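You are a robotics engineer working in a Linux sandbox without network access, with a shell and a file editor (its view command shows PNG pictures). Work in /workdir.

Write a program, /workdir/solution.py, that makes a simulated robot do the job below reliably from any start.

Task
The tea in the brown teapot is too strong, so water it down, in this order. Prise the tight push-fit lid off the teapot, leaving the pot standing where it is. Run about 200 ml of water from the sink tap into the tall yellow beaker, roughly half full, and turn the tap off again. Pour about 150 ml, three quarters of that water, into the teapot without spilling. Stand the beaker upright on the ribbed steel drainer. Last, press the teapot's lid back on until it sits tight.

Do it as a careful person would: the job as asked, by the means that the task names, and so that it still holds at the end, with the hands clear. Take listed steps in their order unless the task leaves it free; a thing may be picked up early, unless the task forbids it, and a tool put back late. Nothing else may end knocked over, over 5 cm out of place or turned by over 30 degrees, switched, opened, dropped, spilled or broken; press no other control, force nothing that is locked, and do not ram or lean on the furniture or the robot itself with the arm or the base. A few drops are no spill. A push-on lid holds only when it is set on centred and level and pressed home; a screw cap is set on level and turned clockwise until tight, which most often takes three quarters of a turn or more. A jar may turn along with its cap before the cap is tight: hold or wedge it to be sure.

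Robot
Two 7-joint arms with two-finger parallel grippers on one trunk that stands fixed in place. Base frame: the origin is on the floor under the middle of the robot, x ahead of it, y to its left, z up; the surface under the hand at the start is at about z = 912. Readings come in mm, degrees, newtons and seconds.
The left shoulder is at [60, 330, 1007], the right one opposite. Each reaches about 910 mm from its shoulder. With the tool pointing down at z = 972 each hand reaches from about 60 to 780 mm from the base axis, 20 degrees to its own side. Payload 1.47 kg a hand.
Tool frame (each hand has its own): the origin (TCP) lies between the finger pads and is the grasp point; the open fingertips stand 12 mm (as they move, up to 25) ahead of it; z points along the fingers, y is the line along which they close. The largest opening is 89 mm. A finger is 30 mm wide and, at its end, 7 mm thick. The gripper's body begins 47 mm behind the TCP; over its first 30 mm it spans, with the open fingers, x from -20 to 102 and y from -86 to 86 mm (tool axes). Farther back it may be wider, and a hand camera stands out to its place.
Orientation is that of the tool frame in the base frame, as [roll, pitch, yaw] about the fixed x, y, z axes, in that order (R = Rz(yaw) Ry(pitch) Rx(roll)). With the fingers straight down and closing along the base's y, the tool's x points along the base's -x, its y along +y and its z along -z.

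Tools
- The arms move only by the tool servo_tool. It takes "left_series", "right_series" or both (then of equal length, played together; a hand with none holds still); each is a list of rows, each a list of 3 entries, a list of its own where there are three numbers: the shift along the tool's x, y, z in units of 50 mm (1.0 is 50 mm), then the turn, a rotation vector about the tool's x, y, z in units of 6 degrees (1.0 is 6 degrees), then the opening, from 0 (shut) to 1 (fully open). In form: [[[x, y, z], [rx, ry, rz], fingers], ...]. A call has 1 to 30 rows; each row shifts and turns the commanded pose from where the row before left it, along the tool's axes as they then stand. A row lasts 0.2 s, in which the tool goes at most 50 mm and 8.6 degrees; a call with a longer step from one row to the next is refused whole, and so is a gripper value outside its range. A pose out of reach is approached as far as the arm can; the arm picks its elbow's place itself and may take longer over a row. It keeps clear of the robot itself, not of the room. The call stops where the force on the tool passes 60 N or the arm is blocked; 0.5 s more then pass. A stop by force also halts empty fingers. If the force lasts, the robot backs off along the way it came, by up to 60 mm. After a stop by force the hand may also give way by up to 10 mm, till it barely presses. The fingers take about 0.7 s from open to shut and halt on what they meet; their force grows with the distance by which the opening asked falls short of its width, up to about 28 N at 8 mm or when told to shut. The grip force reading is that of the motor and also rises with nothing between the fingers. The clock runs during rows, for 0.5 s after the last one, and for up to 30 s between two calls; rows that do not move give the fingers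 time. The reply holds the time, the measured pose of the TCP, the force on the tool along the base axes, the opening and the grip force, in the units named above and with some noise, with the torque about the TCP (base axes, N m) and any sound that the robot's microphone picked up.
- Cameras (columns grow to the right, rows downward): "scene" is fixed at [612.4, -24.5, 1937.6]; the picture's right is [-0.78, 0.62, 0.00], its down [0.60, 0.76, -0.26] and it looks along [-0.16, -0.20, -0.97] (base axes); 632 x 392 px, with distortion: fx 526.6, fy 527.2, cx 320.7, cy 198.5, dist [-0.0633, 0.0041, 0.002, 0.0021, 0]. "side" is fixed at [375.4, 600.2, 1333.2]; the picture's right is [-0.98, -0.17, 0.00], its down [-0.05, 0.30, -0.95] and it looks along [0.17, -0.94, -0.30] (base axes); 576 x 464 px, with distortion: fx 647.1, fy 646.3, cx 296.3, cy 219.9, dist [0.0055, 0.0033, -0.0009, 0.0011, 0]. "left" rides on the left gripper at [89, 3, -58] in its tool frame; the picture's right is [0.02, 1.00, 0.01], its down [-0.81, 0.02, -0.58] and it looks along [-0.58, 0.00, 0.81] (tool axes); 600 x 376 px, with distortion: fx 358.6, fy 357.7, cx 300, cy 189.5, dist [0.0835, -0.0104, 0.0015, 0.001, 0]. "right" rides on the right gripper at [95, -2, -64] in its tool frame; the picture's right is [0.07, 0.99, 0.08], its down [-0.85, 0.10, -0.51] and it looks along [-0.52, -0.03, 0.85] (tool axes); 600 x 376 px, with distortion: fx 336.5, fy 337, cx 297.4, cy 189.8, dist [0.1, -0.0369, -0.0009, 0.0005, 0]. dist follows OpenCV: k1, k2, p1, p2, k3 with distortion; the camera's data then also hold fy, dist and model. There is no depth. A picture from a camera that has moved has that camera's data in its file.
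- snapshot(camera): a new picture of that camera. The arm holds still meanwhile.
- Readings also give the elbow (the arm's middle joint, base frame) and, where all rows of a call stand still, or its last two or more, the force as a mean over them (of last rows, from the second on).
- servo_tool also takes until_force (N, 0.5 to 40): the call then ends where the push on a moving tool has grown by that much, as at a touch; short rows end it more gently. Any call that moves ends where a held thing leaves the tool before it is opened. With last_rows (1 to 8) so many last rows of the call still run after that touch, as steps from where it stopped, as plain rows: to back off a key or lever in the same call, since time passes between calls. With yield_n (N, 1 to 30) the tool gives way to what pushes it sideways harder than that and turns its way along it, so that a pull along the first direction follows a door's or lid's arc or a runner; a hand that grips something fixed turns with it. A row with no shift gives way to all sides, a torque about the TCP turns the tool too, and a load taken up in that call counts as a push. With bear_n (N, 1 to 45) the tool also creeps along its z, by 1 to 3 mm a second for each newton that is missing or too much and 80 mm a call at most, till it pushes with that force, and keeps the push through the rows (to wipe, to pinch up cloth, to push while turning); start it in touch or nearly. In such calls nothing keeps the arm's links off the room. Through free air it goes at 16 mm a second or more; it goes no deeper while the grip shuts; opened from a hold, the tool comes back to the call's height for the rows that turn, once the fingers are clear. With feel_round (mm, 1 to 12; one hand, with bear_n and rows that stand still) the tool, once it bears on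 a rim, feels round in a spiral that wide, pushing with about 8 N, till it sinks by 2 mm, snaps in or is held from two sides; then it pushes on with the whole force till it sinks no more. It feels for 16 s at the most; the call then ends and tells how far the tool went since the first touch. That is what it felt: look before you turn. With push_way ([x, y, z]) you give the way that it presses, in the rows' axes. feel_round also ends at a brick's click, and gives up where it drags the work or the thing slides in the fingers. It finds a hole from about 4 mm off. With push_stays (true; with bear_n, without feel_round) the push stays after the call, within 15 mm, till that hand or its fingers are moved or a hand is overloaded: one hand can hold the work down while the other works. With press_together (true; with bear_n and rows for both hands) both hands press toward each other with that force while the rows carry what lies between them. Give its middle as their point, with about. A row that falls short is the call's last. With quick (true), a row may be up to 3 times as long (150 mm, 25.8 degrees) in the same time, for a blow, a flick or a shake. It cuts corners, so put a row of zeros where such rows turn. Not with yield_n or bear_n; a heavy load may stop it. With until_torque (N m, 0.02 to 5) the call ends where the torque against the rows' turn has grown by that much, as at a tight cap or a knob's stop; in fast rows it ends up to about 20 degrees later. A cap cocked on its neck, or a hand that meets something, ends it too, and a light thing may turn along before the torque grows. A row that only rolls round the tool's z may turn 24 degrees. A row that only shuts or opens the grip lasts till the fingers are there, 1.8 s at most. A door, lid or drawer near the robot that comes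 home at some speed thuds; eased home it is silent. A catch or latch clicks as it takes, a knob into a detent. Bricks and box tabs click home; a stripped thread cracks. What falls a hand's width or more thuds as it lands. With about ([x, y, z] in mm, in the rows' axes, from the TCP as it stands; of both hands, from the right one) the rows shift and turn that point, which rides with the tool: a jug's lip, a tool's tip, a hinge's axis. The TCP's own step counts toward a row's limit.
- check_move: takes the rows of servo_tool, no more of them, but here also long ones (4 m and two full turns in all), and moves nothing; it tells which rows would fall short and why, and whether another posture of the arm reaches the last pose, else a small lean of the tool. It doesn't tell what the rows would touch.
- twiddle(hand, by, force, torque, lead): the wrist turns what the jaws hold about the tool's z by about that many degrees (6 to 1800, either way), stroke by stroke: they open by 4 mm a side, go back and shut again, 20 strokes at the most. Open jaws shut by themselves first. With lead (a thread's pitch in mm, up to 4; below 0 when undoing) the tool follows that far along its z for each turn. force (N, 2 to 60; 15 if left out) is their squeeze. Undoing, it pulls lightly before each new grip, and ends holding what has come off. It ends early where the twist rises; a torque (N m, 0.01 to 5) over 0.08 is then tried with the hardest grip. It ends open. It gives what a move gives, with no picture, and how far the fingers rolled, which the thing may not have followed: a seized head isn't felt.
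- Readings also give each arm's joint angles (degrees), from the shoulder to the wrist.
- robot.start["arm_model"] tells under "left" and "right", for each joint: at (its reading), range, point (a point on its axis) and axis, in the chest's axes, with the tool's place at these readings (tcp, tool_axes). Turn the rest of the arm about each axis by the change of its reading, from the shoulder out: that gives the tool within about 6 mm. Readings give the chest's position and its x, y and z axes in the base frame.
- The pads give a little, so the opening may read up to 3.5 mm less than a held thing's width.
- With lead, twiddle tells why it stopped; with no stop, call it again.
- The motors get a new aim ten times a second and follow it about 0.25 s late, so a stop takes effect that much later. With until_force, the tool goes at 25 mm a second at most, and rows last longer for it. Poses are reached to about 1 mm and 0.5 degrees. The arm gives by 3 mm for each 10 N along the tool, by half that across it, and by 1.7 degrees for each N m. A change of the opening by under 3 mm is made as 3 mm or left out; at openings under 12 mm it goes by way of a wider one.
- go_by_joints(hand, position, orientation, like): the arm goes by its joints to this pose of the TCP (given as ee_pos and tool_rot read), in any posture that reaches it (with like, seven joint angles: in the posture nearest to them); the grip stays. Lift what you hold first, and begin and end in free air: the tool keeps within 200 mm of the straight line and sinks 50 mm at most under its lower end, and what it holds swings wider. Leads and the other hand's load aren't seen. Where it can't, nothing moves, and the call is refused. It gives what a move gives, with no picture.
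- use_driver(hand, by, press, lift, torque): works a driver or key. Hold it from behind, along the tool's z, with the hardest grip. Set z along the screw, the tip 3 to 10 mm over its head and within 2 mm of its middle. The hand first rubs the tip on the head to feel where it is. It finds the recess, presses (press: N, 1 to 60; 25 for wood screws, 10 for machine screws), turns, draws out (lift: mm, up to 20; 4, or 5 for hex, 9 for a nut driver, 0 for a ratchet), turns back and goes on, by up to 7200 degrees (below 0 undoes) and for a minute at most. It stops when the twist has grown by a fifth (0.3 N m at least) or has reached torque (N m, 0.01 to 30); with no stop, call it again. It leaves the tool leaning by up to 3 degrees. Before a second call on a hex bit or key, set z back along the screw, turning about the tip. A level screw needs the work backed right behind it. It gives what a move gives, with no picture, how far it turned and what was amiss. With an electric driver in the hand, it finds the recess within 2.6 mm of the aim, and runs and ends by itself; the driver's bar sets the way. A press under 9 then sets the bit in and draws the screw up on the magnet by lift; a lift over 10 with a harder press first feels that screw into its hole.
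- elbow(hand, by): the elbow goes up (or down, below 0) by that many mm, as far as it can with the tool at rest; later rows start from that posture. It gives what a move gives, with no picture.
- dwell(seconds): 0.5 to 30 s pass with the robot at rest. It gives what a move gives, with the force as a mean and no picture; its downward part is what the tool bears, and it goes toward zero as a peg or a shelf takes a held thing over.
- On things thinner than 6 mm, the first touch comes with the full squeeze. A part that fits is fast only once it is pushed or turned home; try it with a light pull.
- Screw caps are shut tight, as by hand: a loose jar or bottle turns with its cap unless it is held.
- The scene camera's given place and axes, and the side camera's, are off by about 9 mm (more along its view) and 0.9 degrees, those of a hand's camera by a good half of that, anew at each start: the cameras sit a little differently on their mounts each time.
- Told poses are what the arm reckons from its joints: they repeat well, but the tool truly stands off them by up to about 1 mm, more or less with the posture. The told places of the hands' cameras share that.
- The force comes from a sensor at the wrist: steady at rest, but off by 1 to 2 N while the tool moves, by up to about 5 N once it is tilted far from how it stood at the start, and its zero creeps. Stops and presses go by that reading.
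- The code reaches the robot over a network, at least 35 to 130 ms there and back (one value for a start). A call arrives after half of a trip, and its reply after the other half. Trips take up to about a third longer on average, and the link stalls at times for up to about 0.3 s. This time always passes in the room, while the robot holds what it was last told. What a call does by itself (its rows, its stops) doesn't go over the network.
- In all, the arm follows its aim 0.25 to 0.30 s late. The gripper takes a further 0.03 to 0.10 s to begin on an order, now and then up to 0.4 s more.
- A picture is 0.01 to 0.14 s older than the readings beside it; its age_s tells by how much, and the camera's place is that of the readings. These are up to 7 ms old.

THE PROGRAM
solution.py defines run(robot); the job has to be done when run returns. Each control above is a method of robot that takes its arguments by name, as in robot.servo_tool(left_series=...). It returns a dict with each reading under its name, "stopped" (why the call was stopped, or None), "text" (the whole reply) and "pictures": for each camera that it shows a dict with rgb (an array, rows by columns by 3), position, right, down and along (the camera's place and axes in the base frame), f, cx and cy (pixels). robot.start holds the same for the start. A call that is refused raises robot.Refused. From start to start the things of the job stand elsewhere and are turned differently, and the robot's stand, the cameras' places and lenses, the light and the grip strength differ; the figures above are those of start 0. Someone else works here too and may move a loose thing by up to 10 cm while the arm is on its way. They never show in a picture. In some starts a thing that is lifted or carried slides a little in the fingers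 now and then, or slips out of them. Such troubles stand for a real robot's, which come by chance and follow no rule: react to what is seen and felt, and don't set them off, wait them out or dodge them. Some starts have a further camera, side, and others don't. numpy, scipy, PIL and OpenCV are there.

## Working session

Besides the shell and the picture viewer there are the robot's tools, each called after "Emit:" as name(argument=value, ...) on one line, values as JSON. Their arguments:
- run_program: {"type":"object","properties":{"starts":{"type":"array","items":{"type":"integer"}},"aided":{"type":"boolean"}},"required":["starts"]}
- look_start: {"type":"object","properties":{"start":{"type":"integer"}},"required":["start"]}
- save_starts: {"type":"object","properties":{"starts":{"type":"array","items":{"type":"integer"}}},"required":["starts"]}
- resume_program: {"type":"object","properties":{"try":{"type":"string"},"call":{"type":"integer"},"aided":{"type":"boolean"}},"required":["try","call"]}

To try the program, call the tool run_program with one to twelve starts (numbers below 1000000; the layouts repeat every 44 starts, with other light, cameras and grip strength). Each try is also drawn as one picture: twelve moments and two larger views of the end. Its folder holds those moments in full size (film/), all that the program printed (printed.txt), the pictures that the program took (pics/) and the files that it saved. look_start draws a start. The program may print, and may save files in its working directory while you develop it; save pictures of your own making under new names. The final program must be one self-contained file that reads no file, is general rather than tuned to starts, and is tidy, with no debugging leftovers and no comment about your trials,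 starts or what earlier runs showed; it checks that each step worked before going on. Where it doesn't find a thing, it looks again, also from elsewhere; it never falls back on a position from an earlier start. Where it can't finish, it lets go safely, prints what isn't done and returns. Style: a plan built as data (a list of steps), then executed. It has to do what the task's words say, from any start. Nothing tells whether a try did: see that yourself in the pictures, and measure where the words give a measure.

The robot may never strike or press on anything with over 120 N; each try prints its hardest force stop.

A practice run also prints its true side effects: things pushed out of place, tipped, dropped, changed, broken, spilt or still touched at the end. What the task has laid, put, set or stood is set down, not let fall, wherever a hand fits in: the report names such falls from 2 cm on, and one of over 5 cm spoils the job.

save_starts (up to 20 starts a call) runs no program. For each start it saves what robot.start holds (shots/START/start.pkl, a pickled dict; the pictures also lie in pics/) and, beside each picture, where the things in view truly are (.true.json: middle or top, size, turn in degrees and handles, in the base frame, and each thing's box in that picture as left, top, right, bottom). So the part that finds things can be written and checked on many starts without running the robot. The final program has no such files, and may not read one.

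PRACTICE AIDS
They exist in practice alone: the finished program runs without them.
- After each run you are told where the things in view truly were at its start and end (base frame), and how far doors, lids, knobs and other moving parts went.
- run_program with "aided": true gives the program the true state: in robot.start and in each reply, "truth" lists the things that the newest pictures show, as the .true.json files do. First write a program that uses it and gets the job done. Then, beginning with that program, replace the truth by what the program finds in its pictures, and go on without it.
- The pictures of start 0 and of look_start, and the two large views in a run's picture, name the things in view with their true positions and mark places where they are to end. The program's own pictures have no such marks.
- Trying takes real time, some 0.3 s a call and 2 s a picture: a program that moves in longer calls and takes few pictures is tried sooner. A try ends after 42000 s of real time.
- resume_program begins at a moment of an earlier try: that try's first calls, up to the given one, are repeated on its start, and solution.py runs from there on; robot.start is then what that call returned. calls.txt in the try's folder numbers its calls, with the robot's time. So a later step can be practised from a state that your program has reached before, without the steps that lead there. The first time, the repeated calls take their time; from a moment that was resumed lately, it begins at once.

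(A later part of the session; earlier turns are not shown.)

```bash
cd /workdir && cat src/a_base.py src/b_arm.py src/c_shapes.py src/d_view.py
```

```text
"""Water down the tea: lid off, fill the beaker at the tap, pour, beaker down, lid on.

Lengths are in mm, angles in degrees, forces in N and volumes in ml. The job is the
list PLAN at the end of this file.
"""
import contextlib
import copy
import itertools
import re
import warnings
from dataclasses import dataclass, field, replace

import cv2
import numpy as np
from scipy import ndimage
from scipy.optimize import least_squares
from scipy.spatial.transform import Rotation

HANDS = ("left", "right")
UP = np.array([0.0, 0.0, 1.0])
FULL_OPENING = 89.0


class Failed(Exception):
    """A step did not work."""


class Moved(Failed):
    """A thing is no longer where it was seen."""


class NoWay(Failed):
    """No free way was found for a move."""


class Refused(Failed):
    """The robot did not make a move as it was asked to."""


# ---------------------------------------------------------------- geometry

def turn(vector):
    return Rotation.from_rotvec(np.radians(vector)).as_matrix()


def turn_vector(matrix):
    return np.degrees(Rotation.from_matrix(matrix).as_rotvec())


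def pose(place, axes=None):
    result = np.eye(4)
    result[:3, 3] = place
    if axes is not None:
        result[:3, :3] = axes
    return result


def shifted(frame, by):
    return pose(by) @ frame


def turned(frame, point, vector):
    axes = turn(vector)
    return pose(point - axes @ point, axes) @ frame


def carry(frame, points):
    return np.asarray(points, float) @ frame[:3, :3].T + frame[:3, 3]


def length(vectors):
    return np.sqrt(np.sum(np.square(vectors), axis=-1))


def unit(vectors):
    return vectors / np.maximum(length(vectors), 1e-9)[..., None]


def heading(azimuth):
    angle = np.radians(azimuth)
    return np.stack([np.cos(angle), np.sin(angle), 0 * angle], axis=-1)


def azimuth_of(vector):
    return np.degrees(np.arctan2(vector[1], vector[0]))


def aim(azimuth, pitch, roll=0.0):
    """Tool axes with the fingers along an azimuth, pitched down, and the camera on top."""
    level = np.array([[0.0, 0, 1], [0, -1, 0], [1, 0, 0]])
    return turn(UP * azimuth) @ turn([0, pitch, 0]) @ level @ turn(UP * roll)


def trace(frames, mm=20.0, degrees=5.0):
    """Poses along straight lines through the frames, without the first."""
    result = []
    for start, end in zip(frames, frames[1:]):
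        shift = end[:3, 3] - start[:3, 3]
        twist = turn_vector(start[:3, :3].T @ end[:3, :3])
        count = int(np.ceil(max(length(shift) / mm, length(twist) / degrees, 1)))
        parts = np.arange(1, count + 1) / count
        result += [pose(start[:3, 3] + part * shift, start[:3, :3] @ axes)
                   for part, axes in zip(parts, turn(np.outer(parts, twist)))]
    return result


def beads(knots, spacing):
    """Rows spaced evenly along a polyline; columns after the third go along with it."""
    knots = np.asarray(knots, float)
    run = np.r_[0, np.cumsum(length(np.diff(knots[:, :3], axis=0)))]
    at = np.linspace(0, run[-1], int(run[-1] / spacing) + 2)
    return np.column_stack([np.interp(at, run, column) for column in knots.T])


def carry_balls(frame, balls):
    return np.column_stack([carry(frame, balls[:, :3]), balls[:, 3]])


# ---------------------------------------------------------------- the arms

# Balls that fill each link: (joints that carry it, joint at its origin, joint whose axis runs
# along it, joint whose axis is its side), then rows of (across, side, along, radius).
LINK_BALLS = [
    ((1, 1, 0, 1), [(0, 0, -170, 55), (0, 0, -90, 52), (0, -5, 0, 60)]),
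    ((2, 1, 2, 1), [(0, -68, 0, 55), (0, -65, 60, 48), (0, -32, 115, 48), (0, 0, 165, 48)]),
    ((3, 3, 2, 3), [(-45, 0, -80, 46), (-22, 0, -40, 48), (0, 0, 0, 54)]),
    ((4, 3, 4, 3), [(0, 58, 0, 50), (-35, 62, 35, 45), (-68, 50, 75, 44),
                    (-77, 22, 120, 44), (-77, 0, 160, 45)]),
    ((5, 4, 4, 5), [(0, 0, -150, 44), (0, 20, -118, 40), (0, 52, -88, 35), (0, 70, -48, 37),
                    (0, 64, 0, 45)]),
    ((6, 5, 6, 5), [(0, 0, 0, 50), (-38, 0, 0, 48), (-76, 0, 0, 47), (-42, 0, 32, 42),
                    (-76, 0, 45, 41)]),
]
PALM_BALLS = [(0, 0, -170, 41), (0, 42, -170, 14), (0, 16, -132, 40), (0, -16, -132, 40),
              (0, 22, -98, 34), (0, -22, -98, 34), (0, 28, -66, 27), (0, -28, -66, 27),
              (0, 0, -72, 27), (-42, 0, -112, 22), (-42, 0, -92, 22), (58, 0, -110, 16)]
# One finger's balls, shut and fully open.
FINGER_BALLS = np.array([
    [(8, 3, 17, 8), (-8, 3, 17, 8), (8, 6, 2, 9), (-8, 6, 2, 9), (0, 12, -20, 17),
     (0, 40, -50, 14)],
    [(8, 48, 5, 8), (-8, 48, 5, 8), (8, 51, -10, 9), (-8, 51, -10, 9), (0, 56, -34, 17),
     (0, 74, -66, 14)]], float)


class Arm:
    """Kinematics and bulk of one arm, for whole batches of postures."""

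    def __init__(self, model, chest, camera):
        self.zero = np.array(model["at"])
        self.low, self.high = np.array(model["range"]).T
        self.points = carry(chest, model["point"])
        self.axes = unit(np.array(model["axis"]) @ chest[:3, :3].T)
        self.tool = chest @ pose(model["tcp"], turn(turn_vector(np.array(model["tool_axes"]).T)))
        self.shoulder = self.points[0]
        self.camera = camera
        self.cross = np.array([np.cross(np.eye(3), axis) for axis in self.axes])
        outward = np.sign(self.axes[0, 2])
        carriers, balls = [], []
        for (carrier, origin, along, side), rows in LINK_BALLS:
            along, side = outward * self.axes[along], self.axes[side]
            frame = pose(self.points[origin], np.column_stack([np.cross(side, along), -outward * side, along]))
            balls.append(carry_balls(frame, np.array(rows, float)))
            carriers += [carrier] * len(rows)
        self.link_balls, self.carriers = np.vstack(balls), np.array(carriers)

    def motions(self, joints):
        """How each link has moved from the model's posture: (postures, 8, 4, 4)."""
        angle = np.radians(joints - self.zero)[..., None, None]
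        step = np.tile(np.eye(4), (len(joints), 7, 1, 1))
        step[..., :3, :3] += np.sin(angle) * self.cross + (1 - np.cos(angle)) * (self.cross @ self.cross)
        step[..., :3, 3] = self.points - (step[..., :3, :3] @ self.points[..., None])[..., 0]
        chain = np.tile(np.eye(4), (len(joints), 8, 1, 1))
        for joint in range(7):
            chain[:, joint + 1] = chain[:, joint] @ step[:, joint]
        return chain

    def tools(self, joints):
        return self.motions(joints)[:, 7] @ self.tool

    def approach(self, joints, goals, rounds):
        """Move toward the goal poses by the least joint motion, as the servo does."""
        for _ in range(rounds):
            chain = self.motions(joints)
            tool = chain[:, 7] @ self.tool
            axes = (chain[:, :7, :3, :3] @ self.axes[..., None])[..., 0]
            points = (chain[:, :7, :3, :3] @ self.points[..., None])[..., 0] + chain[:, :7, :3, 3]
            rates = np.concatenate([np.cross(axes, tool[:, None, :3, 3] - points) / 1000, axes], axis=2)
            twist = turn_vector(goals[:, :3, :3] @ tool[:, :3, :3].transpose(0, 2, 1))
            error = np.hstack([(goals[:, :3, 3] - tool[:, :3, 3]) / 1000, np.radians(twist)])
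            square = rates.transpose(0, 2, 1) @ rates + 2e-5 * np.eye(6)
            step = np.degrees(rates @ np.linalg.solve(square, error[..., None]))[..., 0]
            step /= np.maximum(np.abs(step).max(axis=1, keepdims=True) / 25, 1)
            joints = np.clip(joints + step, self.low, self.high)
        return joints, length(error) * 1000

    def hand_balls(self, opening):
        """The gripper's balls in the tool frame; the first eight are the fingertips."""
        part = opening / FULL_OPENING
        finger = FINGER_BALLS[0] + (FINGER_BALLS[1] - FINGER_BALLS[0]) * [part, part, part ** 2, part]
        fingers = np.stack([finger, finger * [1, -1, 1, 1]], axis=1).reshape(-1, 4)
        return np.vstack([fingers, PALM_BALLS, np.r_[self.camera + [4, 0, -14], 25]])

    def balls(self, joints, hand_balls):
        """Centres (postures, balls, 3) and radii of the links' balls, then the hand's."""
        chain = self.motions(joints)
        frames = np.concatenate([chain, chain[:, 7:] @ self.tool], axis=1)
        frames = frames[:, np.r_[self.carriers, [8] * len(hand_balls)].astype(int)]
        balls = np.vstack([self.link_balls, hand_balls])
        return np.einsum("nbij,bj->nbi", frames[..., :3, :3], balls[:, :3]) + frames[..., :3, 3], balls[:, 3]


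# ---------------------------------------------------------------- the things' shapes

# Profiles are (radius, height) in a frame at the middle of the thing's foot.
POT_PROFILE = np.array([(48, 0), (74, 44), (73.4, 56), (66.6, 93), (46, 120)], float)
LID_PROFILE = np.array([(43.3, 1), (42.3, 7), (10, 14)], float)
BEAKER_PROFILE = np.array([(30, 0), (36.9, 125)], float)
POT_HEIGHT, MOUTH_RADIUS = 120.0, 40.0
LID_SEAT_HEIGHT, LID_HEIGHT, LID_RADIUS, KNOB_HEIGHT, KNOB_WIDTH = 119.0, 34.0, 43.0, 24.0, 25.0
BEAKER_HEIGHT, BEAKER_RADIUS, BEAKER_WALL, BEAKER_FLOOR = 125.0, 36.9, 2.0, 5.0
# Tubes are rows of (x, y, z, radius). The pot's spout points along its x.
POT_SPOUT = [(75, 0, 55, 18), (98, 0, 68, 14), (116, 0, 112, 11)]
POT_HANDLE = [(-70, 0, 98, 8), (-100, 0, 100, 8), (-116, 0, 80, 8), (-112, 0, 55, 8), (-78, 0, 35, 8)]

# The sink's frame is at the tap's foot, with x toward the wall and y toward the bowl.
TAP_COLUMN = [(0, 0, 14, 20.5), (0, 0, 76, 20.5)]
TAP_RISER = [(0, 0, 92, 11.5), (0, 0, 233, 11.5)]
LEVER_HUB = [(0, -26, 54, 17), (0, -66, 54, 17)]
LEVER_ROD = [(0, -60, 75, 5.5), (0, -66, 156, 5.5)]
LEVER_PIVOT, LEVER_HANDLE, LEVER_WIDTH = np.array([0, -64.5, 54]), np.array([0, -64.5, 139]), 12.0
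OUTLET = np.array([180.0, 0.0, 180.0])
TAP_NECK = [(90 - 90 * np.cos(a), 0, 233 + 90 * np.sin(a), 11.5) for a in np.linspace(0, np.pi, 19)]
TAP_NECK += [(*OUTLET + 10 * UP, 12.5)]
# Rectangles and boxes are (least x, most x, least y, most y[, least z, most z]).
BOWL = (-412, -42, 46, 477)
FREE_DRAINER = (-402, -20, -314, 8)
DRAIN = (-196, 261, -158)
RIBS_X = np.linspace(-368, -55, 8)
KITCHEN = {
    "drainer and worktop": (-500, 300, -1500, BOWL[2], -900, 0),
    "far worktop": (-500, 300, BOWL[3], 1500, -900, 0),
    "bowl's front": (-500, BOWL[0], 0, 500, -900, 0),
    "bowl's back": (BOWL[1], 300, 0, 500, -900, 0),
    "cupboards": (-1500, 300, -1500, 1500, -900, -80),
    "dish rack": (-360, -28, -900, -316, 0, 138),
    "plates, low": (-335, -55, -900, -358, 0, 215),
    "plates, middle": (-308, -82, -900, -362, 0, 255),
    "plates, high": (-268, -122, -900, -366, 0, 280),
    "scouring pads": (8, 300, -900, -225, 0, 142),
    "washing-up liquid": (-8, 300, 128, 204, 0, 260),
    "hand wash": (-36, 300, 260, 400, 0, 260),
    "things beyond the bowl": (-480, 300, 530, 1500, 0, 300),
    "curtain": (35, 300, -1500, 1500, 262, 1500),
    "sill and wall": (65, 600, -1500, 1500, -900, 1500),
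    "wall cupboard over the rack": (-290, 300, -1500, -480, 470, 1500),
    "left worktop": (-1500, 300, 530, 1500, -900, 20),
    "right worktop": (-1500, 300, -1500, -520, -900, 40),
    "left cupboards": (-1500, 300, 720, 1500, -900, 1500),
    "right cupboards": (-1500, 300, -1500, -750, -900, 1500),
}
# These are in the base frame: the camera's pole, and where the kitchen may be till the sink is found.
POLE = (-180, -85, -75, 45, 0, 2500)
UNSEEN_KITCHEN = [(230, 2000, -2000, 2000, 0, 1190), (620, 2000, -2000, 2000, 0, 2500),
                  (-2000, 2000, 640, 2000, 0, 2500), (-2000, 2000, -2000, -680, 0, 2500),
                  (400, 2000, -2000, -430, 1400, 2500)]


def ring(radius, height, count=48):
    return radius * heading(np.arange(count) * 360 / count) + height * UP


def lathe(profile, count=48):
    return np.vstack([ring(radius, height, count) for radius, height in profile])


def hull_outline(corners, eye, count=90):
    """Points and outward normals along the outline of a convex body seen from the eye."""
    middle = corners.mean(axis=0)
    ahead = unit(middle - eye)
    plane = np.linalg.svd(ahead[None])[2][1:]
    flat = (corners - eye) @ plane.T / ((corners - eye) @ ahead)[:, None]
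    order = cv2.convexHull((flat * 1000).astype(np.float32), returnPoints=False)[:, 0]
    after = np.roll(order, -1)
    run = np.r_[0, np.cumsum(length(flat[after] - flat[order]))]
    part, side = np.modf(np.interp((np.arange(count) + 0.5) / count * run[-1], run, np.arange(len(run))))
    start, end = corners[order[side.astype(int)]], corners[after[side.astype(int)]]
    points = start + part[:, None] * (end - start)
    normals = unit(np.cross(end - start, points - eye))
    return points, normals * np.sign(np.sum(normals * (points - middle), axis=1))[:, None]


def tube_outline(tube, eye):
    """Points along both edges of a tube seen from the eye, and the edges' directions."""
    along = unit(np.gradient(tube[:, :3], axis=0))
    out = unit(np.cross(along, tube[:, :3] - eye)) * tube[:, 3:]
    return np.concatenate([tube[:, :3] + out, tube[:, :3] - out], axis=-2), np.vstack([along, along])



def ball_ring(radius, height, size, count):
    return np.column_stack([ring(radius, height, count), np.full(count, size)])


def beaker_bore(height):
    return np.interp(height, *BEAKER_PROFILE.T[::-1]) - BEAKER_WALL


def beaker_cells():
    """The middles of the cubes of 8 cubic mm that fill the beaker."""
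    cells = np.mgrid[-37:38:2, -37:38:2, BEAKER_FLOOR + 1:BEAKER_HEIGHT:2].reshape(3, -1).T
    cells = cells[length(cells[:, :2]) < beaker_bore(cells[:, 2])]
    return cells + np.random.default_rng(0).uniform(-1, 1, cells.shape)


BEAKER_CELLS = beaker_cells()
# Spout and handle look alike from above, so room is left for both on either side.
POT_ARMS = np.vstack([beads(POT_SPOUT, 14), beads(POT_HANDLE, 14)])
POT_BALLS = np.vstack([(0, 0, 48, 74), ball_ring(41, 86, 27, 12), ball_ring(39, 113, 7, 20),
                       POT_ARMS, POT_ARMS * [-1, 1, 1, 1]])
LID_BALLS = np.vstack([(0, 0, 22, 13), ball_ring(35, 16, 8, 16)])
BEAKER_BALLS = np.vstack([(0, 0, 42, 33), (0, 0, 66, 34), (0, 0, 90, 35), ball_ring(21, 19, 10, 8),
                          ball_ring(27, 116, 11, 10)])

# ---------------------------------------------------------------- seeing

MOUNT_DOUBT = np.array([5, 5, 9, 0.55, 0.55, 0.55])


def nudged(frame, change):
    return frame @ pose(change[:3], turn(change[3:]))


class Camera:
    """A camera's colour cast, and how far it sits from where it is said to be."""

    def __init__(self, name, picture):
        self.name = name
        self.mount = np.zeros(6)
        pixels = picture["rgb"].reshape(-1, 3).astype(float)
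        pixels = pixels[(pixels.min(axis=1) > 40) & (pixels.max(axis=1) < 240)]
        self.cast = np.median(pixels / pixels.mean(axis=1, keepdims=True), axis=0)


class View:
    """One picture, with maps of its colours and of what the robot's own bulk hides."""

    def __init__(self, camera, picture, robot_balls=np.zeros((0, 4))):
        self.camera, self.picture, self.robot_balls = camera, picture, robot_balls
        axes = np.column_stack([picture[key] for key in ("right", "down", "along")])
        self.told = pose(picture["position"], turn(turn_vector(axes)))
        self.focal = np.array([picture["f"], picture.get("fy", picture["f"])])
        self.centre = np.array([picture["cx"], picture["cy"]])
        self.lens = np.array(picture.get("dist", np.zeros(5)), float)
        self.rgb = cv2.GaussianBlur((picture["rgb"] / camera.cast).astype(np.float32), (0, 0), 0.7)
        red, green, blue = self.rgb.transpose(2, 0, 1)
        total = red + green + blue + 30
        self.colours = {
            "brown": np.clip((red - green - np.maximum(green - blue - 0.12 * total, 0)) / total / 0.08, 0, 1),
            "yellow": np.clip((np.minimum(red, green) - blue - 1.5 * np.abs(red - green)) / total / 0.12, 0, 1),
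            "dark": np.clip(3 * (0.85 - total / ndimage.maximum_filter(total, 11)), 0, 1)}
        self.paleness = (blue + 2) / (red + green + 8)
        self.slopes = np.gradient(np.log(total + 60))[::-1]
        self.open = np.ones(red.shape, np.float32)

    def frame(self, mount=None):
        return nudged(self.told, self.camera.mount if mount is None else mount)

    def eye(self):
        return self.frame()[:3, 3]

    def pixels(self, points, mount=None):
        frame = self.frame(mount)
        local = (points - frame[:3, 3]) @ frame[:3, :3]
        flat = np.clip(local[..., :2] / np.maximum(local[..., 2:], 1e-3), -4, 4)
        x, y = flat[..., 0], flat[..., 1]
        k1, k2, p1, p2, k3 = self.lens
        r2 = np.minimum(x * x + y * y, 1.3)
        gain = 1 + r2 * (k1 + r2 * (k2 + r2 * k3))
        bent = np.stack([x * gain + 2 * p1 * x * y + p2 * (r2 + 2 * x * x),
                         y * gain + 2 * p2 * x * y + p1 * (r2 + 2 * y * y)], axis=-1)
        return bent * self.focal + self.centre

    def rays(self, pixels):
        flat = cv2.undistortPoints(((pixels - self.centre) / self.focal)[:, None], np.eye(3), self.lens)[:, 0]
        return unit(np.column_stack([flat, np.ones(len(flat))])) @ self.frame()[:3, :3].T

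    def sample(self, image, pixels):
        return ndimage.map_coordinates(image, [pixels[..., 1], pixels[..., 0]], order=1, cval=0.0)

    def behind(self, balls):
        """The same view, with what these balls cover marked as hidden."""
        view = copy.copy(self)
        view.open = self.open.copy()
        frame = self.frame()
        toward = balls[:, :3] - frame[:3, 3]
        across = unit(np.cross(toward, frame[:3, 1]))
        planes = np.stack([across, np.cross(unit(toward), across)], axis=1)
        rims = balls[:, None, :3] + ring(1.05, 0, 12)[:, :2] @ planes * balls[:, 3, None, None]
        ahead = ((rims - frame[:3, 3]) @ frame[:3, 2]).min(axis=1) > 5
        for rim in self.pixels(rims[ahead]):
            cv2.fillConvexPoly(view.open, rim.round().astype(np.int32), 0.0)
        return view

    def edges(self, colour, points, normals, reach):
        """Where the colour ends, within reach (pixels) of each point along its normal.

        Gives the pixels, the normals in the picture, which points are in sight and which found an edge.
        """
        start = self.pixels(points)
        across = unit(self.pixels(points + 0.5 * normals) - start)
        steps = np.arange(-reach - 3, reach + 3.1, 0.5)
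        lines = start[:, None] + steps[:, None] * across[:, None]
        shade = np.stack([self.sample(self.rgb[..., band], lines) for band in range(3)], axis=-1)
        slope = length(shade[:, 7:-5] - shade[:, 5:-7]) / (shade[:, 6:-6].mean(axis=-1) + 40)
        tint = self.sample(self.colours[colour], lines)
        strength = slope * np.clip(tint[:, :-12] - 1.5 * tint[:, 12:] - 0.15, 0, 0.3)
        best = strength[:, 1:-1].argmax(axis=1) + 1
        before, peak, after = (strength[np.arange(len(best)), best + side] for side in (-1, 0, 1))
        fine = np.clip((after - before) / np.maximum(2 * (2 * peak - before - after), 1e-9), -1, 1)
        sighted = self.sample(self.open, lines).min(axis=1) > 0.5
        found = sighted & (peak > 0.008) & (peak >= np.maximum(before, after))
        return start + (steps[best + 6] + 0.5 * fine)[:, None] * across, across, sighted, found
```

```bash
cd /workdir && cat src/e_hand.py src/f_world.py src/g_plan.py
```

```text
# ---------------------------------------------------------------- working the robot

def between_fingers(frame):
    """The nearest frame, in the tool's, of a round thing that the fingers are shut on."""
    return pose(frame[:3, 3] * [1, 0, 1], turn([0, np.degrees(np.arctan2(frame[0, 2], frame[2, 2])), 0]))


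class Link:
    """The robot's controls, with the latest readings and the sounds heard so far."""

    def __init__(self, robot):
        self.robot, self.readings, self.sounds = robot, dict(robot.start), []

    def call(self, control, **arguments):
        try:
            reply = getattr(self.robot, control)(**arguments)
        except self.robot.Refused as refusal:
            raise Refused(f"{control} was refused: {refusal}") from refusal
        self.readings.update(reply)
        if reply.get("heard"):
            self.sounds.append(str(reply["heard"]))
        return reply

    def lid_is_tight(self):
        """The lid snaps as it goes home and pops as it comes loose."""
        return re.findall("snap|pop", " ".join(self.sounds))[-1:] == ["snap"]

    def wait(self, seconds):
        return self.call("dwell", seconds=float(np.clip(seconds, 0.5, 30)))["t"]


class Hand:
    """One arm with its gripper, its camera and the thing that it holds."""

    def __init__(self, name, link):
        self.name, self.link, self.load, self.asked = name, link, None, FULL_OPENING
        self.side = 1 if name == "left" else -1
        self.way_out = []
        readings = link.readings
        picture = readings["pictures"].get(name) or self.picture()
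        self.camera = Camera(name, picture)
        self.lens = np.linalg.inv(self.tool()) @ View(self.camera, picture).told
        chest = pose(readings["chest position"], np.array(readings["chest axes"]).T)
        self.arm = Arm(readings["arm_model"][name], chest, self.lens[:3, 3])

    def reading(self, what):
        return np.array(self.link.readings[f"{self.name}_{what}"], float)

    def tool(self):
        axes = Rotation.from_euler("xyz", self.reading("tool_rot"), degrees=True).as_matrix()
        return pose(self.reading("ee_pos"), axes)

    def joints(self):
        return self.reading("joint angles")

    def width(self):
        return float(self.reading("grip_width"))

    def force(self):
        return self.reading("contact_force")

    def picture(self):
        return self.link.call("snapshot", camera=self.name)["pictures"][self.name]

    def bulk(self):
        """The arm's balls as it stands."""
        centres, radii = self.arm.balls(self.joints()[None], np.zeros((0, 4)))
        gripper = carry_balls(self.tool(), self.arm.hand_balls(self.width()))
        return np.vstack([np.column_stack([centres[0], radii]), gripper])

    def send(self, steps, **options):
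        """Play steps given in the tool's frame; tells why they were stopped, if they were."""
        rows = [[(step[:3, 3] / 50).tolist(), (turn_vector(step[:3, :3]) / 6).tolist(),
                 self.asked / FULL_OPENING] for step in steps]
        for first in range(0, len(rows), 30):
            series = {f"{self.name}_series": rows[first:first + 30]}
            stopped = self.link.call("servo_tool", **series, **options)["stopped"]
            self.check_load()
            if stopped:
                return stopped
        return None

    def check_load(self):
        if self.load and self.width() < self.load.width - 12:
            lost = self.load
            self.release(FULL_OPENING)
            lost.fallen = True
            raise Failed(f"the {lost.name} slipped out of the fingers")

    def feel(self, frames, mm=40.0, degrees=7.0, start=None, **options):
        """Move through the frames; tells why the move was stopped, if it was."""
        path = [self.tool() if start is None else start]
        path += trace(path + list(frames), mm, degrees)
        return self.send([np.linalg.inv(a) @ b for a, b in zip(path, path[1:])], **options)

    def glide(self, frames, mm=40.0, degrees=7.0, **options):
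        """Move through the frames in free air."""
        stopped = self.feel(frames, mm, degrees, **options)
        if stopped or length((self.tool() - frames[-1])[:3, 3]) > 12:
            raise Failed(f"the {self.name} hand did not get there: {stopped or 'it fell short'}")

    def bear_down(self, force):
        self.send([np.eye(4)] * 8, bear_n=force, push_way=(-self.tool()[2, :3]).tolist())

    def back_out(self):
        """Leave a tight place by the shifts noted on the way in."""
        shifts, self.way_out = self.way_out, []
        if shifts:
            self.glide([shifted(self.tool(), shift) for shift in np.cumsum(shifts, axis=0)], mm=22)

    def grip(self, opening):
        if opening != self.asked:
            self.asked = opening
            self.send([np.eye(4)] * 3)

    def swing(self, joints):
        """Go to a posture by the joints."""
        goal = self.arm.tools(joints[None])[0]
        with warnings.catch_warnings():
            warnings.simplefilter("ignore")
            angles = Rotation.from_matrix(goal[:3, :3]).as_euler("xyz", degrees=True)
        reply = self.link.call("go_by_joints", hand=self.name, position=goal[:3, 3].tolist(),
                               orientation=angles.tolist(), like=joints.tolist())
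        self.check_load()
        if reply["stopped"] or np.abs(self.joints() - joints).max() > 15:
            raise Refused(f"the {self.name} arm did not take the posture: {reply['stopped']}")

    def take(self, thing):
        self.grip(0.0)
        if abs(self.width() - thing.width) > 5:
            self.grip(min(thing.width + 25, FULL_OPENING))
            raise Failed(f"the fingers did not shut on the {thing.name}")
        thing.frame = between_fingers(np.linalg.inv(self.tool()) @ thing.frame)
        thing.hand, thing.handled, self.load = self, True, thing

    def release(self, opening):
        if self.load:
            self.load.frame, self.load.hand = self.load.pose(), None
        self.load = None
        self.grip(opening)


# ---------------------------------------------------------------- what is known of the room

@dataclass(eq=False)
class Thing:
    """A loose thing. Its frame is in the tool's while a hand holds it, and None till it is found."""
    name: str
    colour: str
    profile: np.ndarray
    balls: np.ndarray
    width: float = 0.0
    frame: np.ndarray = None
    hand: Hand = None
    handled: bool = False
    fallen: bool = False

    def pose(self):
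        return self.hand.tool() @ self.frame if self.hand else self.frame

    def foot(self):
        return self.pose()[:3, 3]

    def outlines(self, frame, eye):
        """Rows of (colour within, points, outward normals, blur) for the edges that show from the eye."""
        return [(self.colour, *hull_outline(carry(frame, lathe(self.profile)), eye), 0.0)]

    def bulk(self):
        return np.zeros((0, 4)) if self.frame is None else carry_balls(self.pose(), self.balls)


class Teapot(Thing):
    covered = True

    def outlines(self, frame, eye):
        """Glaze seen at a slant mirrors the steel, which blurs its edges. The open mouth is crisp."""
        (colour, points, normals, _), = super().outlines(frame, eye)
        heights = points[:, 2] - frame[2, 3]
        slanted = (heights < 90) & (unit(eye - points)[:, 2] > 0.82)
        soft = slanted | (normals[:, 2] < -0.3) | (heights > 112)
        rows = [(colour, points[~soft], normals[~soft], 0.0), (colour, points[soft], normals[soft], 2.0)]
        mouth = carry(frame, ring(MOUTH_RADIUS, POT_HEIGHT, 60)), ring(1, 0, 60) @ frame[:3, :3].T
        return rows if self.covered else [*rows, ("dark", *mouth, 0.0)]


class Lid(Thing):
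    def outlines(self, frame, eye):
        """The knob's top hides the far rim where it stands out beyond it."""
        points, normals = hull_outline(carry(frame, lathe([*self.profile, (9.8, LID_HEIGHT)])), eye)
        heights = carry(np.linalg.inv(frame), points)[:, 2]
        real = (heights < 7.5) | (heights > LID_HEIGHT - 0.5)
        return [(self.colour, points[real], normals[real], 0.0)]


class World:
    def __init__(self, robot):
        self.link = Link(robot)
        self.hands = self.left, self.right = [Hand(name, self.link) for name in HANDS]
        self.things = self.pot, self.lid, self.beaker = (
            Teapot("teapot", "brown", POT_PROFILE, POT_BALLS),
            Lid("lid", "brown", LID_PROFILE, LID_BALLS, KNOB_WIDTH),
            Thing("beaker", "yellow", BEAKER_PROFILE, BEAKER_BALLS, 70.0))
        self.top, self.water = 912.0, 0.0
        self.sink = self.neck = None
        self.reserved = np.zeros((0, 4))

    def other(self, hand):
        return self.right if hand is self.left else self.left

    def boxes(self):
        """Pairs of a frame and the boxes that stand in it."""
        if self.sink is None:
            return [(np.eye(4), np.array([POLE, *UNSEEN_KITCHEN]))]
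        return [(np.eye(4), np.array([POLE])), (self.sink, np.array(list(KITCHEN.values())))]

    def balls(self, without=()):
        """The tap's and the things' balls, leaving out those named."""
        parts = {thing.name: thing.bulk() for thing in self.things}
        if self.sink is not None:
            body = np.vstack([beads(tube, 14) for tube in (TAP_COLUMN, TAP_RISER, LEVER_HUB)])
            parts["tap"] = np.vstack([carry_balls(self.sink, body), carry_balls(self.neck, beads(TAP_NECK, 14))])
            parts["lever"] = carry_balls(self.sink, beads(LEVER_ROD, 10))
        return np.vstack([np.zeros((0, 4))] + [balls for name, balls in parts.items() if name not in without])

    def free_spots(self, thing, border, spacing=25):
        """Places on the drainer for the thing, each with its gap to the other things."""
        x0, x1, y0, y1 = np.array(FREE_DRAINER) + border * np.array([1, -1, 1, -1])
        grid = itertools.product(*(np.linspace(a, b, int((b - a) / spacing) + 2) for a, b in ((x0, x1), (y0, y1))), [0])
        spots = carry(self.sink, list(grid))
        spots[:, 2] = self.top
        balls = self.balls([thing.name])
        gaps = (length(spots[:, None, :2] - balls[:, :2]) - balls[:, 3]).min(axis=1) - thing.profile[:, 0].max()
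        return [(spot, gap) for spot, gap in zip(spots, gaps) if gap > 8]


# ---------------------------------------------------------------- planning moves

LEAST_GAP, LINK_MARGIN, JOINT_MARGIN = 5.0, 12.0, 6.0
WRIST, WRIST_REACH = (0, 0, -247), 722.0
DETOURS = [None, 0, (-130, 0, 0), 80, (-250, 0, 60), (-100, 150, 40), (60, 0, 120)]
SEED_POSTURES = np.random.default_rng(1).uniform([-60, -40, -70, 25, -170, -60, -170],
                                                 [90, 60, 70, 130, 170, 130, 170], (24, 7))


@dataclass
class Stroke:
    """One way to do something: the poses that the tool passes, and how little that way is liked."""
    frames: list
    cost: float = 0.0
    note: object = None


def ball_gaps(points, balls):
    if not len(balls):
        return np.full(points.shape[:-1], np.inf)
    squares = np.sum(points ** 2, axis=-1)[..., None] - 2 * points @ balls[:, :3].T + np.sum(balls[:, :3] ** 2, axis=1)
    return (np.sqrt(np.abs(squares)) - balls[:, 3]).min(axis=-1)


def box_gaps(points, boxes):
    beyond = np.maximum(boxes[:, ::2] - points[..., None, :], points[..., None, :] - boxes[:, 1::2])
    return length(np.maximum(beyond, 0)).min(axis=-1)


class Planner:
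    """Finds postures and ways for one arm that keep clear of the room and of the robot."""

    def __init__(self, world, hand, opening=None, without=()):
        self.hand, self.arm = hand, hand.arm
        self.hand_balls = hand.arm.hand_balls(hand.width() if opening is None else opening)
        self.own = len(self.arm.link_balls) + len(self.hand_balls)
        if hand.load:
            without = [*without, hand.load.name]
            self.hand_balls = np.vstack([self.hand_balls, carry_balls(hand.load.frame, hand.load.balls)])
        self.balls = np.vstack([world.balls(without), world.reserved, world.other(hand).bulk() + [0, 0, 0, 8]])
        self.boxes = [(np.linalg.inv(frame), boxes) for frame, boxes in world.boxes()]
        carriers = np.r_[self.arm.carriers, [8] * len(self.hand_balls)]
        self.pairs = np.nonzero(carriers[:, None] + 3 <= carriers)
        self.margins = np.where(carriers < 8, LINK_MARGIN, 0.0) - 1000.0 * (carriers == 1)
        self.random = np.random.default_rng(int(hand.link.readings["t"] * 10))

    def room(self, points):
        return np.min([ball_gaps(points, self.balls)]
                      + [box_gaps(carry(frame, points), boxes) for frame, boxes in self.boxes], axis=0)

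    def promise(self, stroke):
        """A quick estimate of a stroke's cost, from the gripper's gap and the wrist's distance."""
        centres = np.array([carry(frame, self.hand_balls[:, :3]) for frame in stroke.frames])
        gaps = (self.room(centres) - self.hand_balls[:, 3]).min(axis=0)
        stretch = max(length(carry(frame, WRIST) - self.arm.shoulder) for frame in stroke.frames)
        if gaps.min() < LEAST_GAP or stretch > WRIST_REACH:
            return np.inf
        strains = [(35 - gaps[:self.own - len(self.arm.link_balls)].min()) / 15, (stretch - WRIST_REACH + 50) / 40]
        return stroke.cost + np.sum(np.maximum(strains, 0) ** 2)

    def ranked(self, strokes):
        promises = [self.promise(stroke) for stroke in strokes]
        return [strokes[index] for index in np.argsort(promises) if np.isfinite(promises[index])]

    def gaps(self, joints):
        """Per posture, the least gap round arm and load, and round the arm alone."""
        if len(joints) > 200:
            return np.hstack([self.gaps(joints[:200]), self.gaps(joints[200:])])
        centres, radii = self.arm.balls(joints, self.hand_balls)
        gaps = self.room(centres) - radii - self.margins
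        a, b = self.pairs
        inner = (length(centres[:, a] - centres[:, b]) - radii[a] - radii[b]).min(axis=1) - LINK_MARGIN
        return np.minimum([gaps.min(axis=1), gaps[:, :self.own].min(axis=1)], inner)

    def slack(self, joints):
        return np.minimum(joints - self.arm.low, self.arm.high - joints).min(axis=1)

    def follow(self, ways, which, joints, least=LEAST_GAP):
        """Run each posture along its way; gives the costs (infinite if barred) and the last postures."""
        paths = {index: [ways[index][0], *trace(ways[index], 25, 8)] for index in set(which)}
        ends = np.array([len(paths[index]) for index in which])
        joints, worst = joints.copy(), np.zeros(len(joints))
        for step in range(max(ends, default=0)):
            going = np.flatnonzero(np.isfinite(worst) & (step < ends))
            if not len(going):
                break
            goals = np.array([paths[index][step] for index in which[going]])
            after, error = self.arm.approach(joints[going], goals, 4)
            (gap, arm_gap), slack = self.gaps(after), self.slack(after)
            jump = np.abs(after - joints[going]).max(axis=1)
            strains = [(35 - arm_gap) / 15, (20 - gap) / 10, (25 - slack) / 15, jump / 20,
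                       (after[:, 3] - 130) / 20, (55 - after[:, 3]) / 10]
            cost = np.sum(np.maximum(strains, 0) ** 2, axis=0)
            cost[(error > 2) | (gap < least) | (slack < JOINT_MARGIN) | (jump > 32)] = np.inf
            joints[going], worst[going] = after, np.maximum(worst[going], cost)
        return worst, joints

    def postures(self, strokes):
        """Rows of (cost, stroke, posture at its start) for all ways found, the best first."""
        if not strokes:
            return []
        now = self.hand.joints()
        seeds = np.vstack([now, SEED_POSTURES])
        which = np.arange(len(strokes)).repeat(len(seeds))
        goals = np.array([stroke.frames[0] for stroke in strokes])[which]
        joints, error = self.arm.approach(np.tile(seeds, (len(strokes), 1)), goals, 24)
        usable = (error < 1) & (self.slack(joints) > JOINT_MARGIN)
        which, joints = which[usable], joints[usable]
        costs, _ = self.follow([stroke.frames for stroke in strokes], which, joints)
        costs += np.array([stroke.cost for stroke in strokes])[which] + length(joints - now) / 200
        return [(costs[i], strokes[which[i]], joints[i]) for i in np.argsort(costs) if np.isfinite(costs[i])]

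    def least_gap(self):
        """The gap to keep on leaving the present posture, which may itself be a tight one."""
        return min(LEAST_GAP, self.gaps(self.hand.joints()[None])[0, 0] - 2)

    def route(self, goal):
        """Postures with free joint moves between them from here to the goal, by two random trees."""
        start, least = self.hand.joints(), self.least_gap()

        def farthest(source, target):
            line = np.linspace(source, target, int(np.abs(target - source).max() / 2.5) + 2)
            needed = np.minimum(least + 0.6 * np.minimum(length(line - start), length(line - goal)), 20)
            barred = np.flatnonzero(self.gaps(line)[0] < needed)
            return line[max(barred[0] - 3, 0)] if len(barred) else target

        def grow(tree, target):
            way = min(tree, key=lambda way: length(way[-1] - target))
            tree.append([*way, farthest(way[-1], target)])
            return tree[-1]

        trees, target = [[[start]], [[goal]]], goal
        for _ in range(80 if self.gaps(goal[None])[0, 0] > least else 0):
            out = grow(trees[0], target)
            back = grow(trees[1], out[-1])
            if back[-1] is out[-1]:
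                way, route = (out + back[::-1] if out[0] is start else back + out[::-1]), [0]
                while route[-1] < len(way) - 1:
                    later = range(len(way) - 1, route[-1], -1)
                    route.append(next((i for i in later if farthest(way[route[-1]], way[i]) is way[i]), later[-1]))
                return [way[i] for i in route]
            trees.reverse()
            target = start + self.random.uniform() * (goal - start) + self.random.normal(0, 30, 7)
            target = np.clip(target, self.arm.low + JOINT_MARGIN, self.arm.high - JOINT_MARGIN)
        return None

    def hops(self, start, end, longest):
        """Split a joint move into short parts in which the tool keeps near a straight line."""
        places = self.arm.tools(np.linspace(start, end, 11))[:, :3, 3]
        sag = min(places[0, 2], places[-1, 2]) - places[:, 2].min()
        bow = length(places - np.linspace(places[0], places[-1], 11)).max()
        if sag < 25 and bow < 120 and np.abs(end - start).max() < longest:
            return [end]
        return self.hops(start, (start + end) / 2, longest) + self.hops((start + end) / 2, end, longest)


def lead_in(here, there, detour):
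    """The tool's way between two poses: straight, over a height, or through a shifted midpoint."""
    if detour is None:
        return [here, there]
    if np.isscalar(detour):
        top = max(here[2, 3], there[2, 3]) + detour
        return [here, *(shifted(end, (top - end[2, 3]) * UP) for end in (here, there)), there]
    half_turn = turn(turn_vector(there[:3, :3] @ here[:3, :3].T) / 2)
    return [here, pose((here + there)[:3, 3] / 2 + detour, half_turn @ here[:3, :3]), there]


def best_glide(mover, planner, strokes):
    """(cost, stroke, way there) for the best stroke that the servo reaches from the present posture."""
    joints = mover.hand.joints()[None]
    here, best = mover.arm.tools(joints)[0], (np.inf, None, None)
    for rank, detour in enumerate(DETOURS):
        hopeful = [stroke for stroke in strokes if stroke.cost + 1.5 * rank < best[0]]
        if not hopeful:
            break
        leads = [lead_in(here, stroke.frames[0], detour) for stroke in hopeful]
        costs, starts = mover.follow(leads, np.arange(len(leads)), joints.repeat(len(leads), axis=0), mover.least_gap())
        free = np.flatnonzero(np.isfinite(costs))
        costs = 0.5 * costs + 0.2 * rank + [stroke.cost for stroke in hopeful]
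        costs[free] += planner.follow([stroke.frames for stroke in hopeful], free, starts[free])[0]
        if costs.min() < best[0]:
            best = (costs.min(), hopeful[costs.argmin()], leads[costs.argmin()][1:])
    return best


def reach(world, hand, strokes, **surroundings):
    """Choose the best of the strokes, bring the hand to its start and give that stroke back.

    The surroundings are the Planner's options for the stroke itself.
    """
    hand.back_out()
    planner = Planner(world, hand, **surroundings)
    ranked = planner.ranked(strokes)
    for first in range(0, min(len(ranked), 240), 40):
        stroke = reach_one_of(world, planner, ranked[first:first + 40])
        if stroke:
            return stroke
    raise NoWay(f"the {hand.name} hand has no free way")


def reach_one_of(world, planner, strokes):
    """Water is carried by the servo alone, since a move by the joints would tip it."""
    hand = planner.hand
    wet = hand.load is world.beaker and world.water > 0
    for longest_hop in (60, 30, 15, 0):
        mover = Planner(world, hand)
        cost, stroke, lead = best_glide(mover, planner, strokes)
        to_beat = 0 if wet or not longest_hop else cost - (1.8 if hand.load else 0.8)
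        rivals = [rival for rival in strokes if rival.cost + 0.4 < to_beat]
        options = [row for row in planner.postures(rivals)[:6] if row[0] < to_beat]
        routes = ((rival, mover.route(joints)) for _, rival, joints in options)
        stroke, route = next((pair for pair in routes if pair[1]), (stroke, None))
        if route is None:
            if stroke:
                hand.glide(lead, *((22, 5) if wet else (40, 7)))
            return stroke
        with contextlib.suppress(Refused):
            for start, end in zip(route, route[1:]):
                for joints in mover.hops(start, end, longest_hop):
                    hand.swing(joints)
            return stroke
    return None
```

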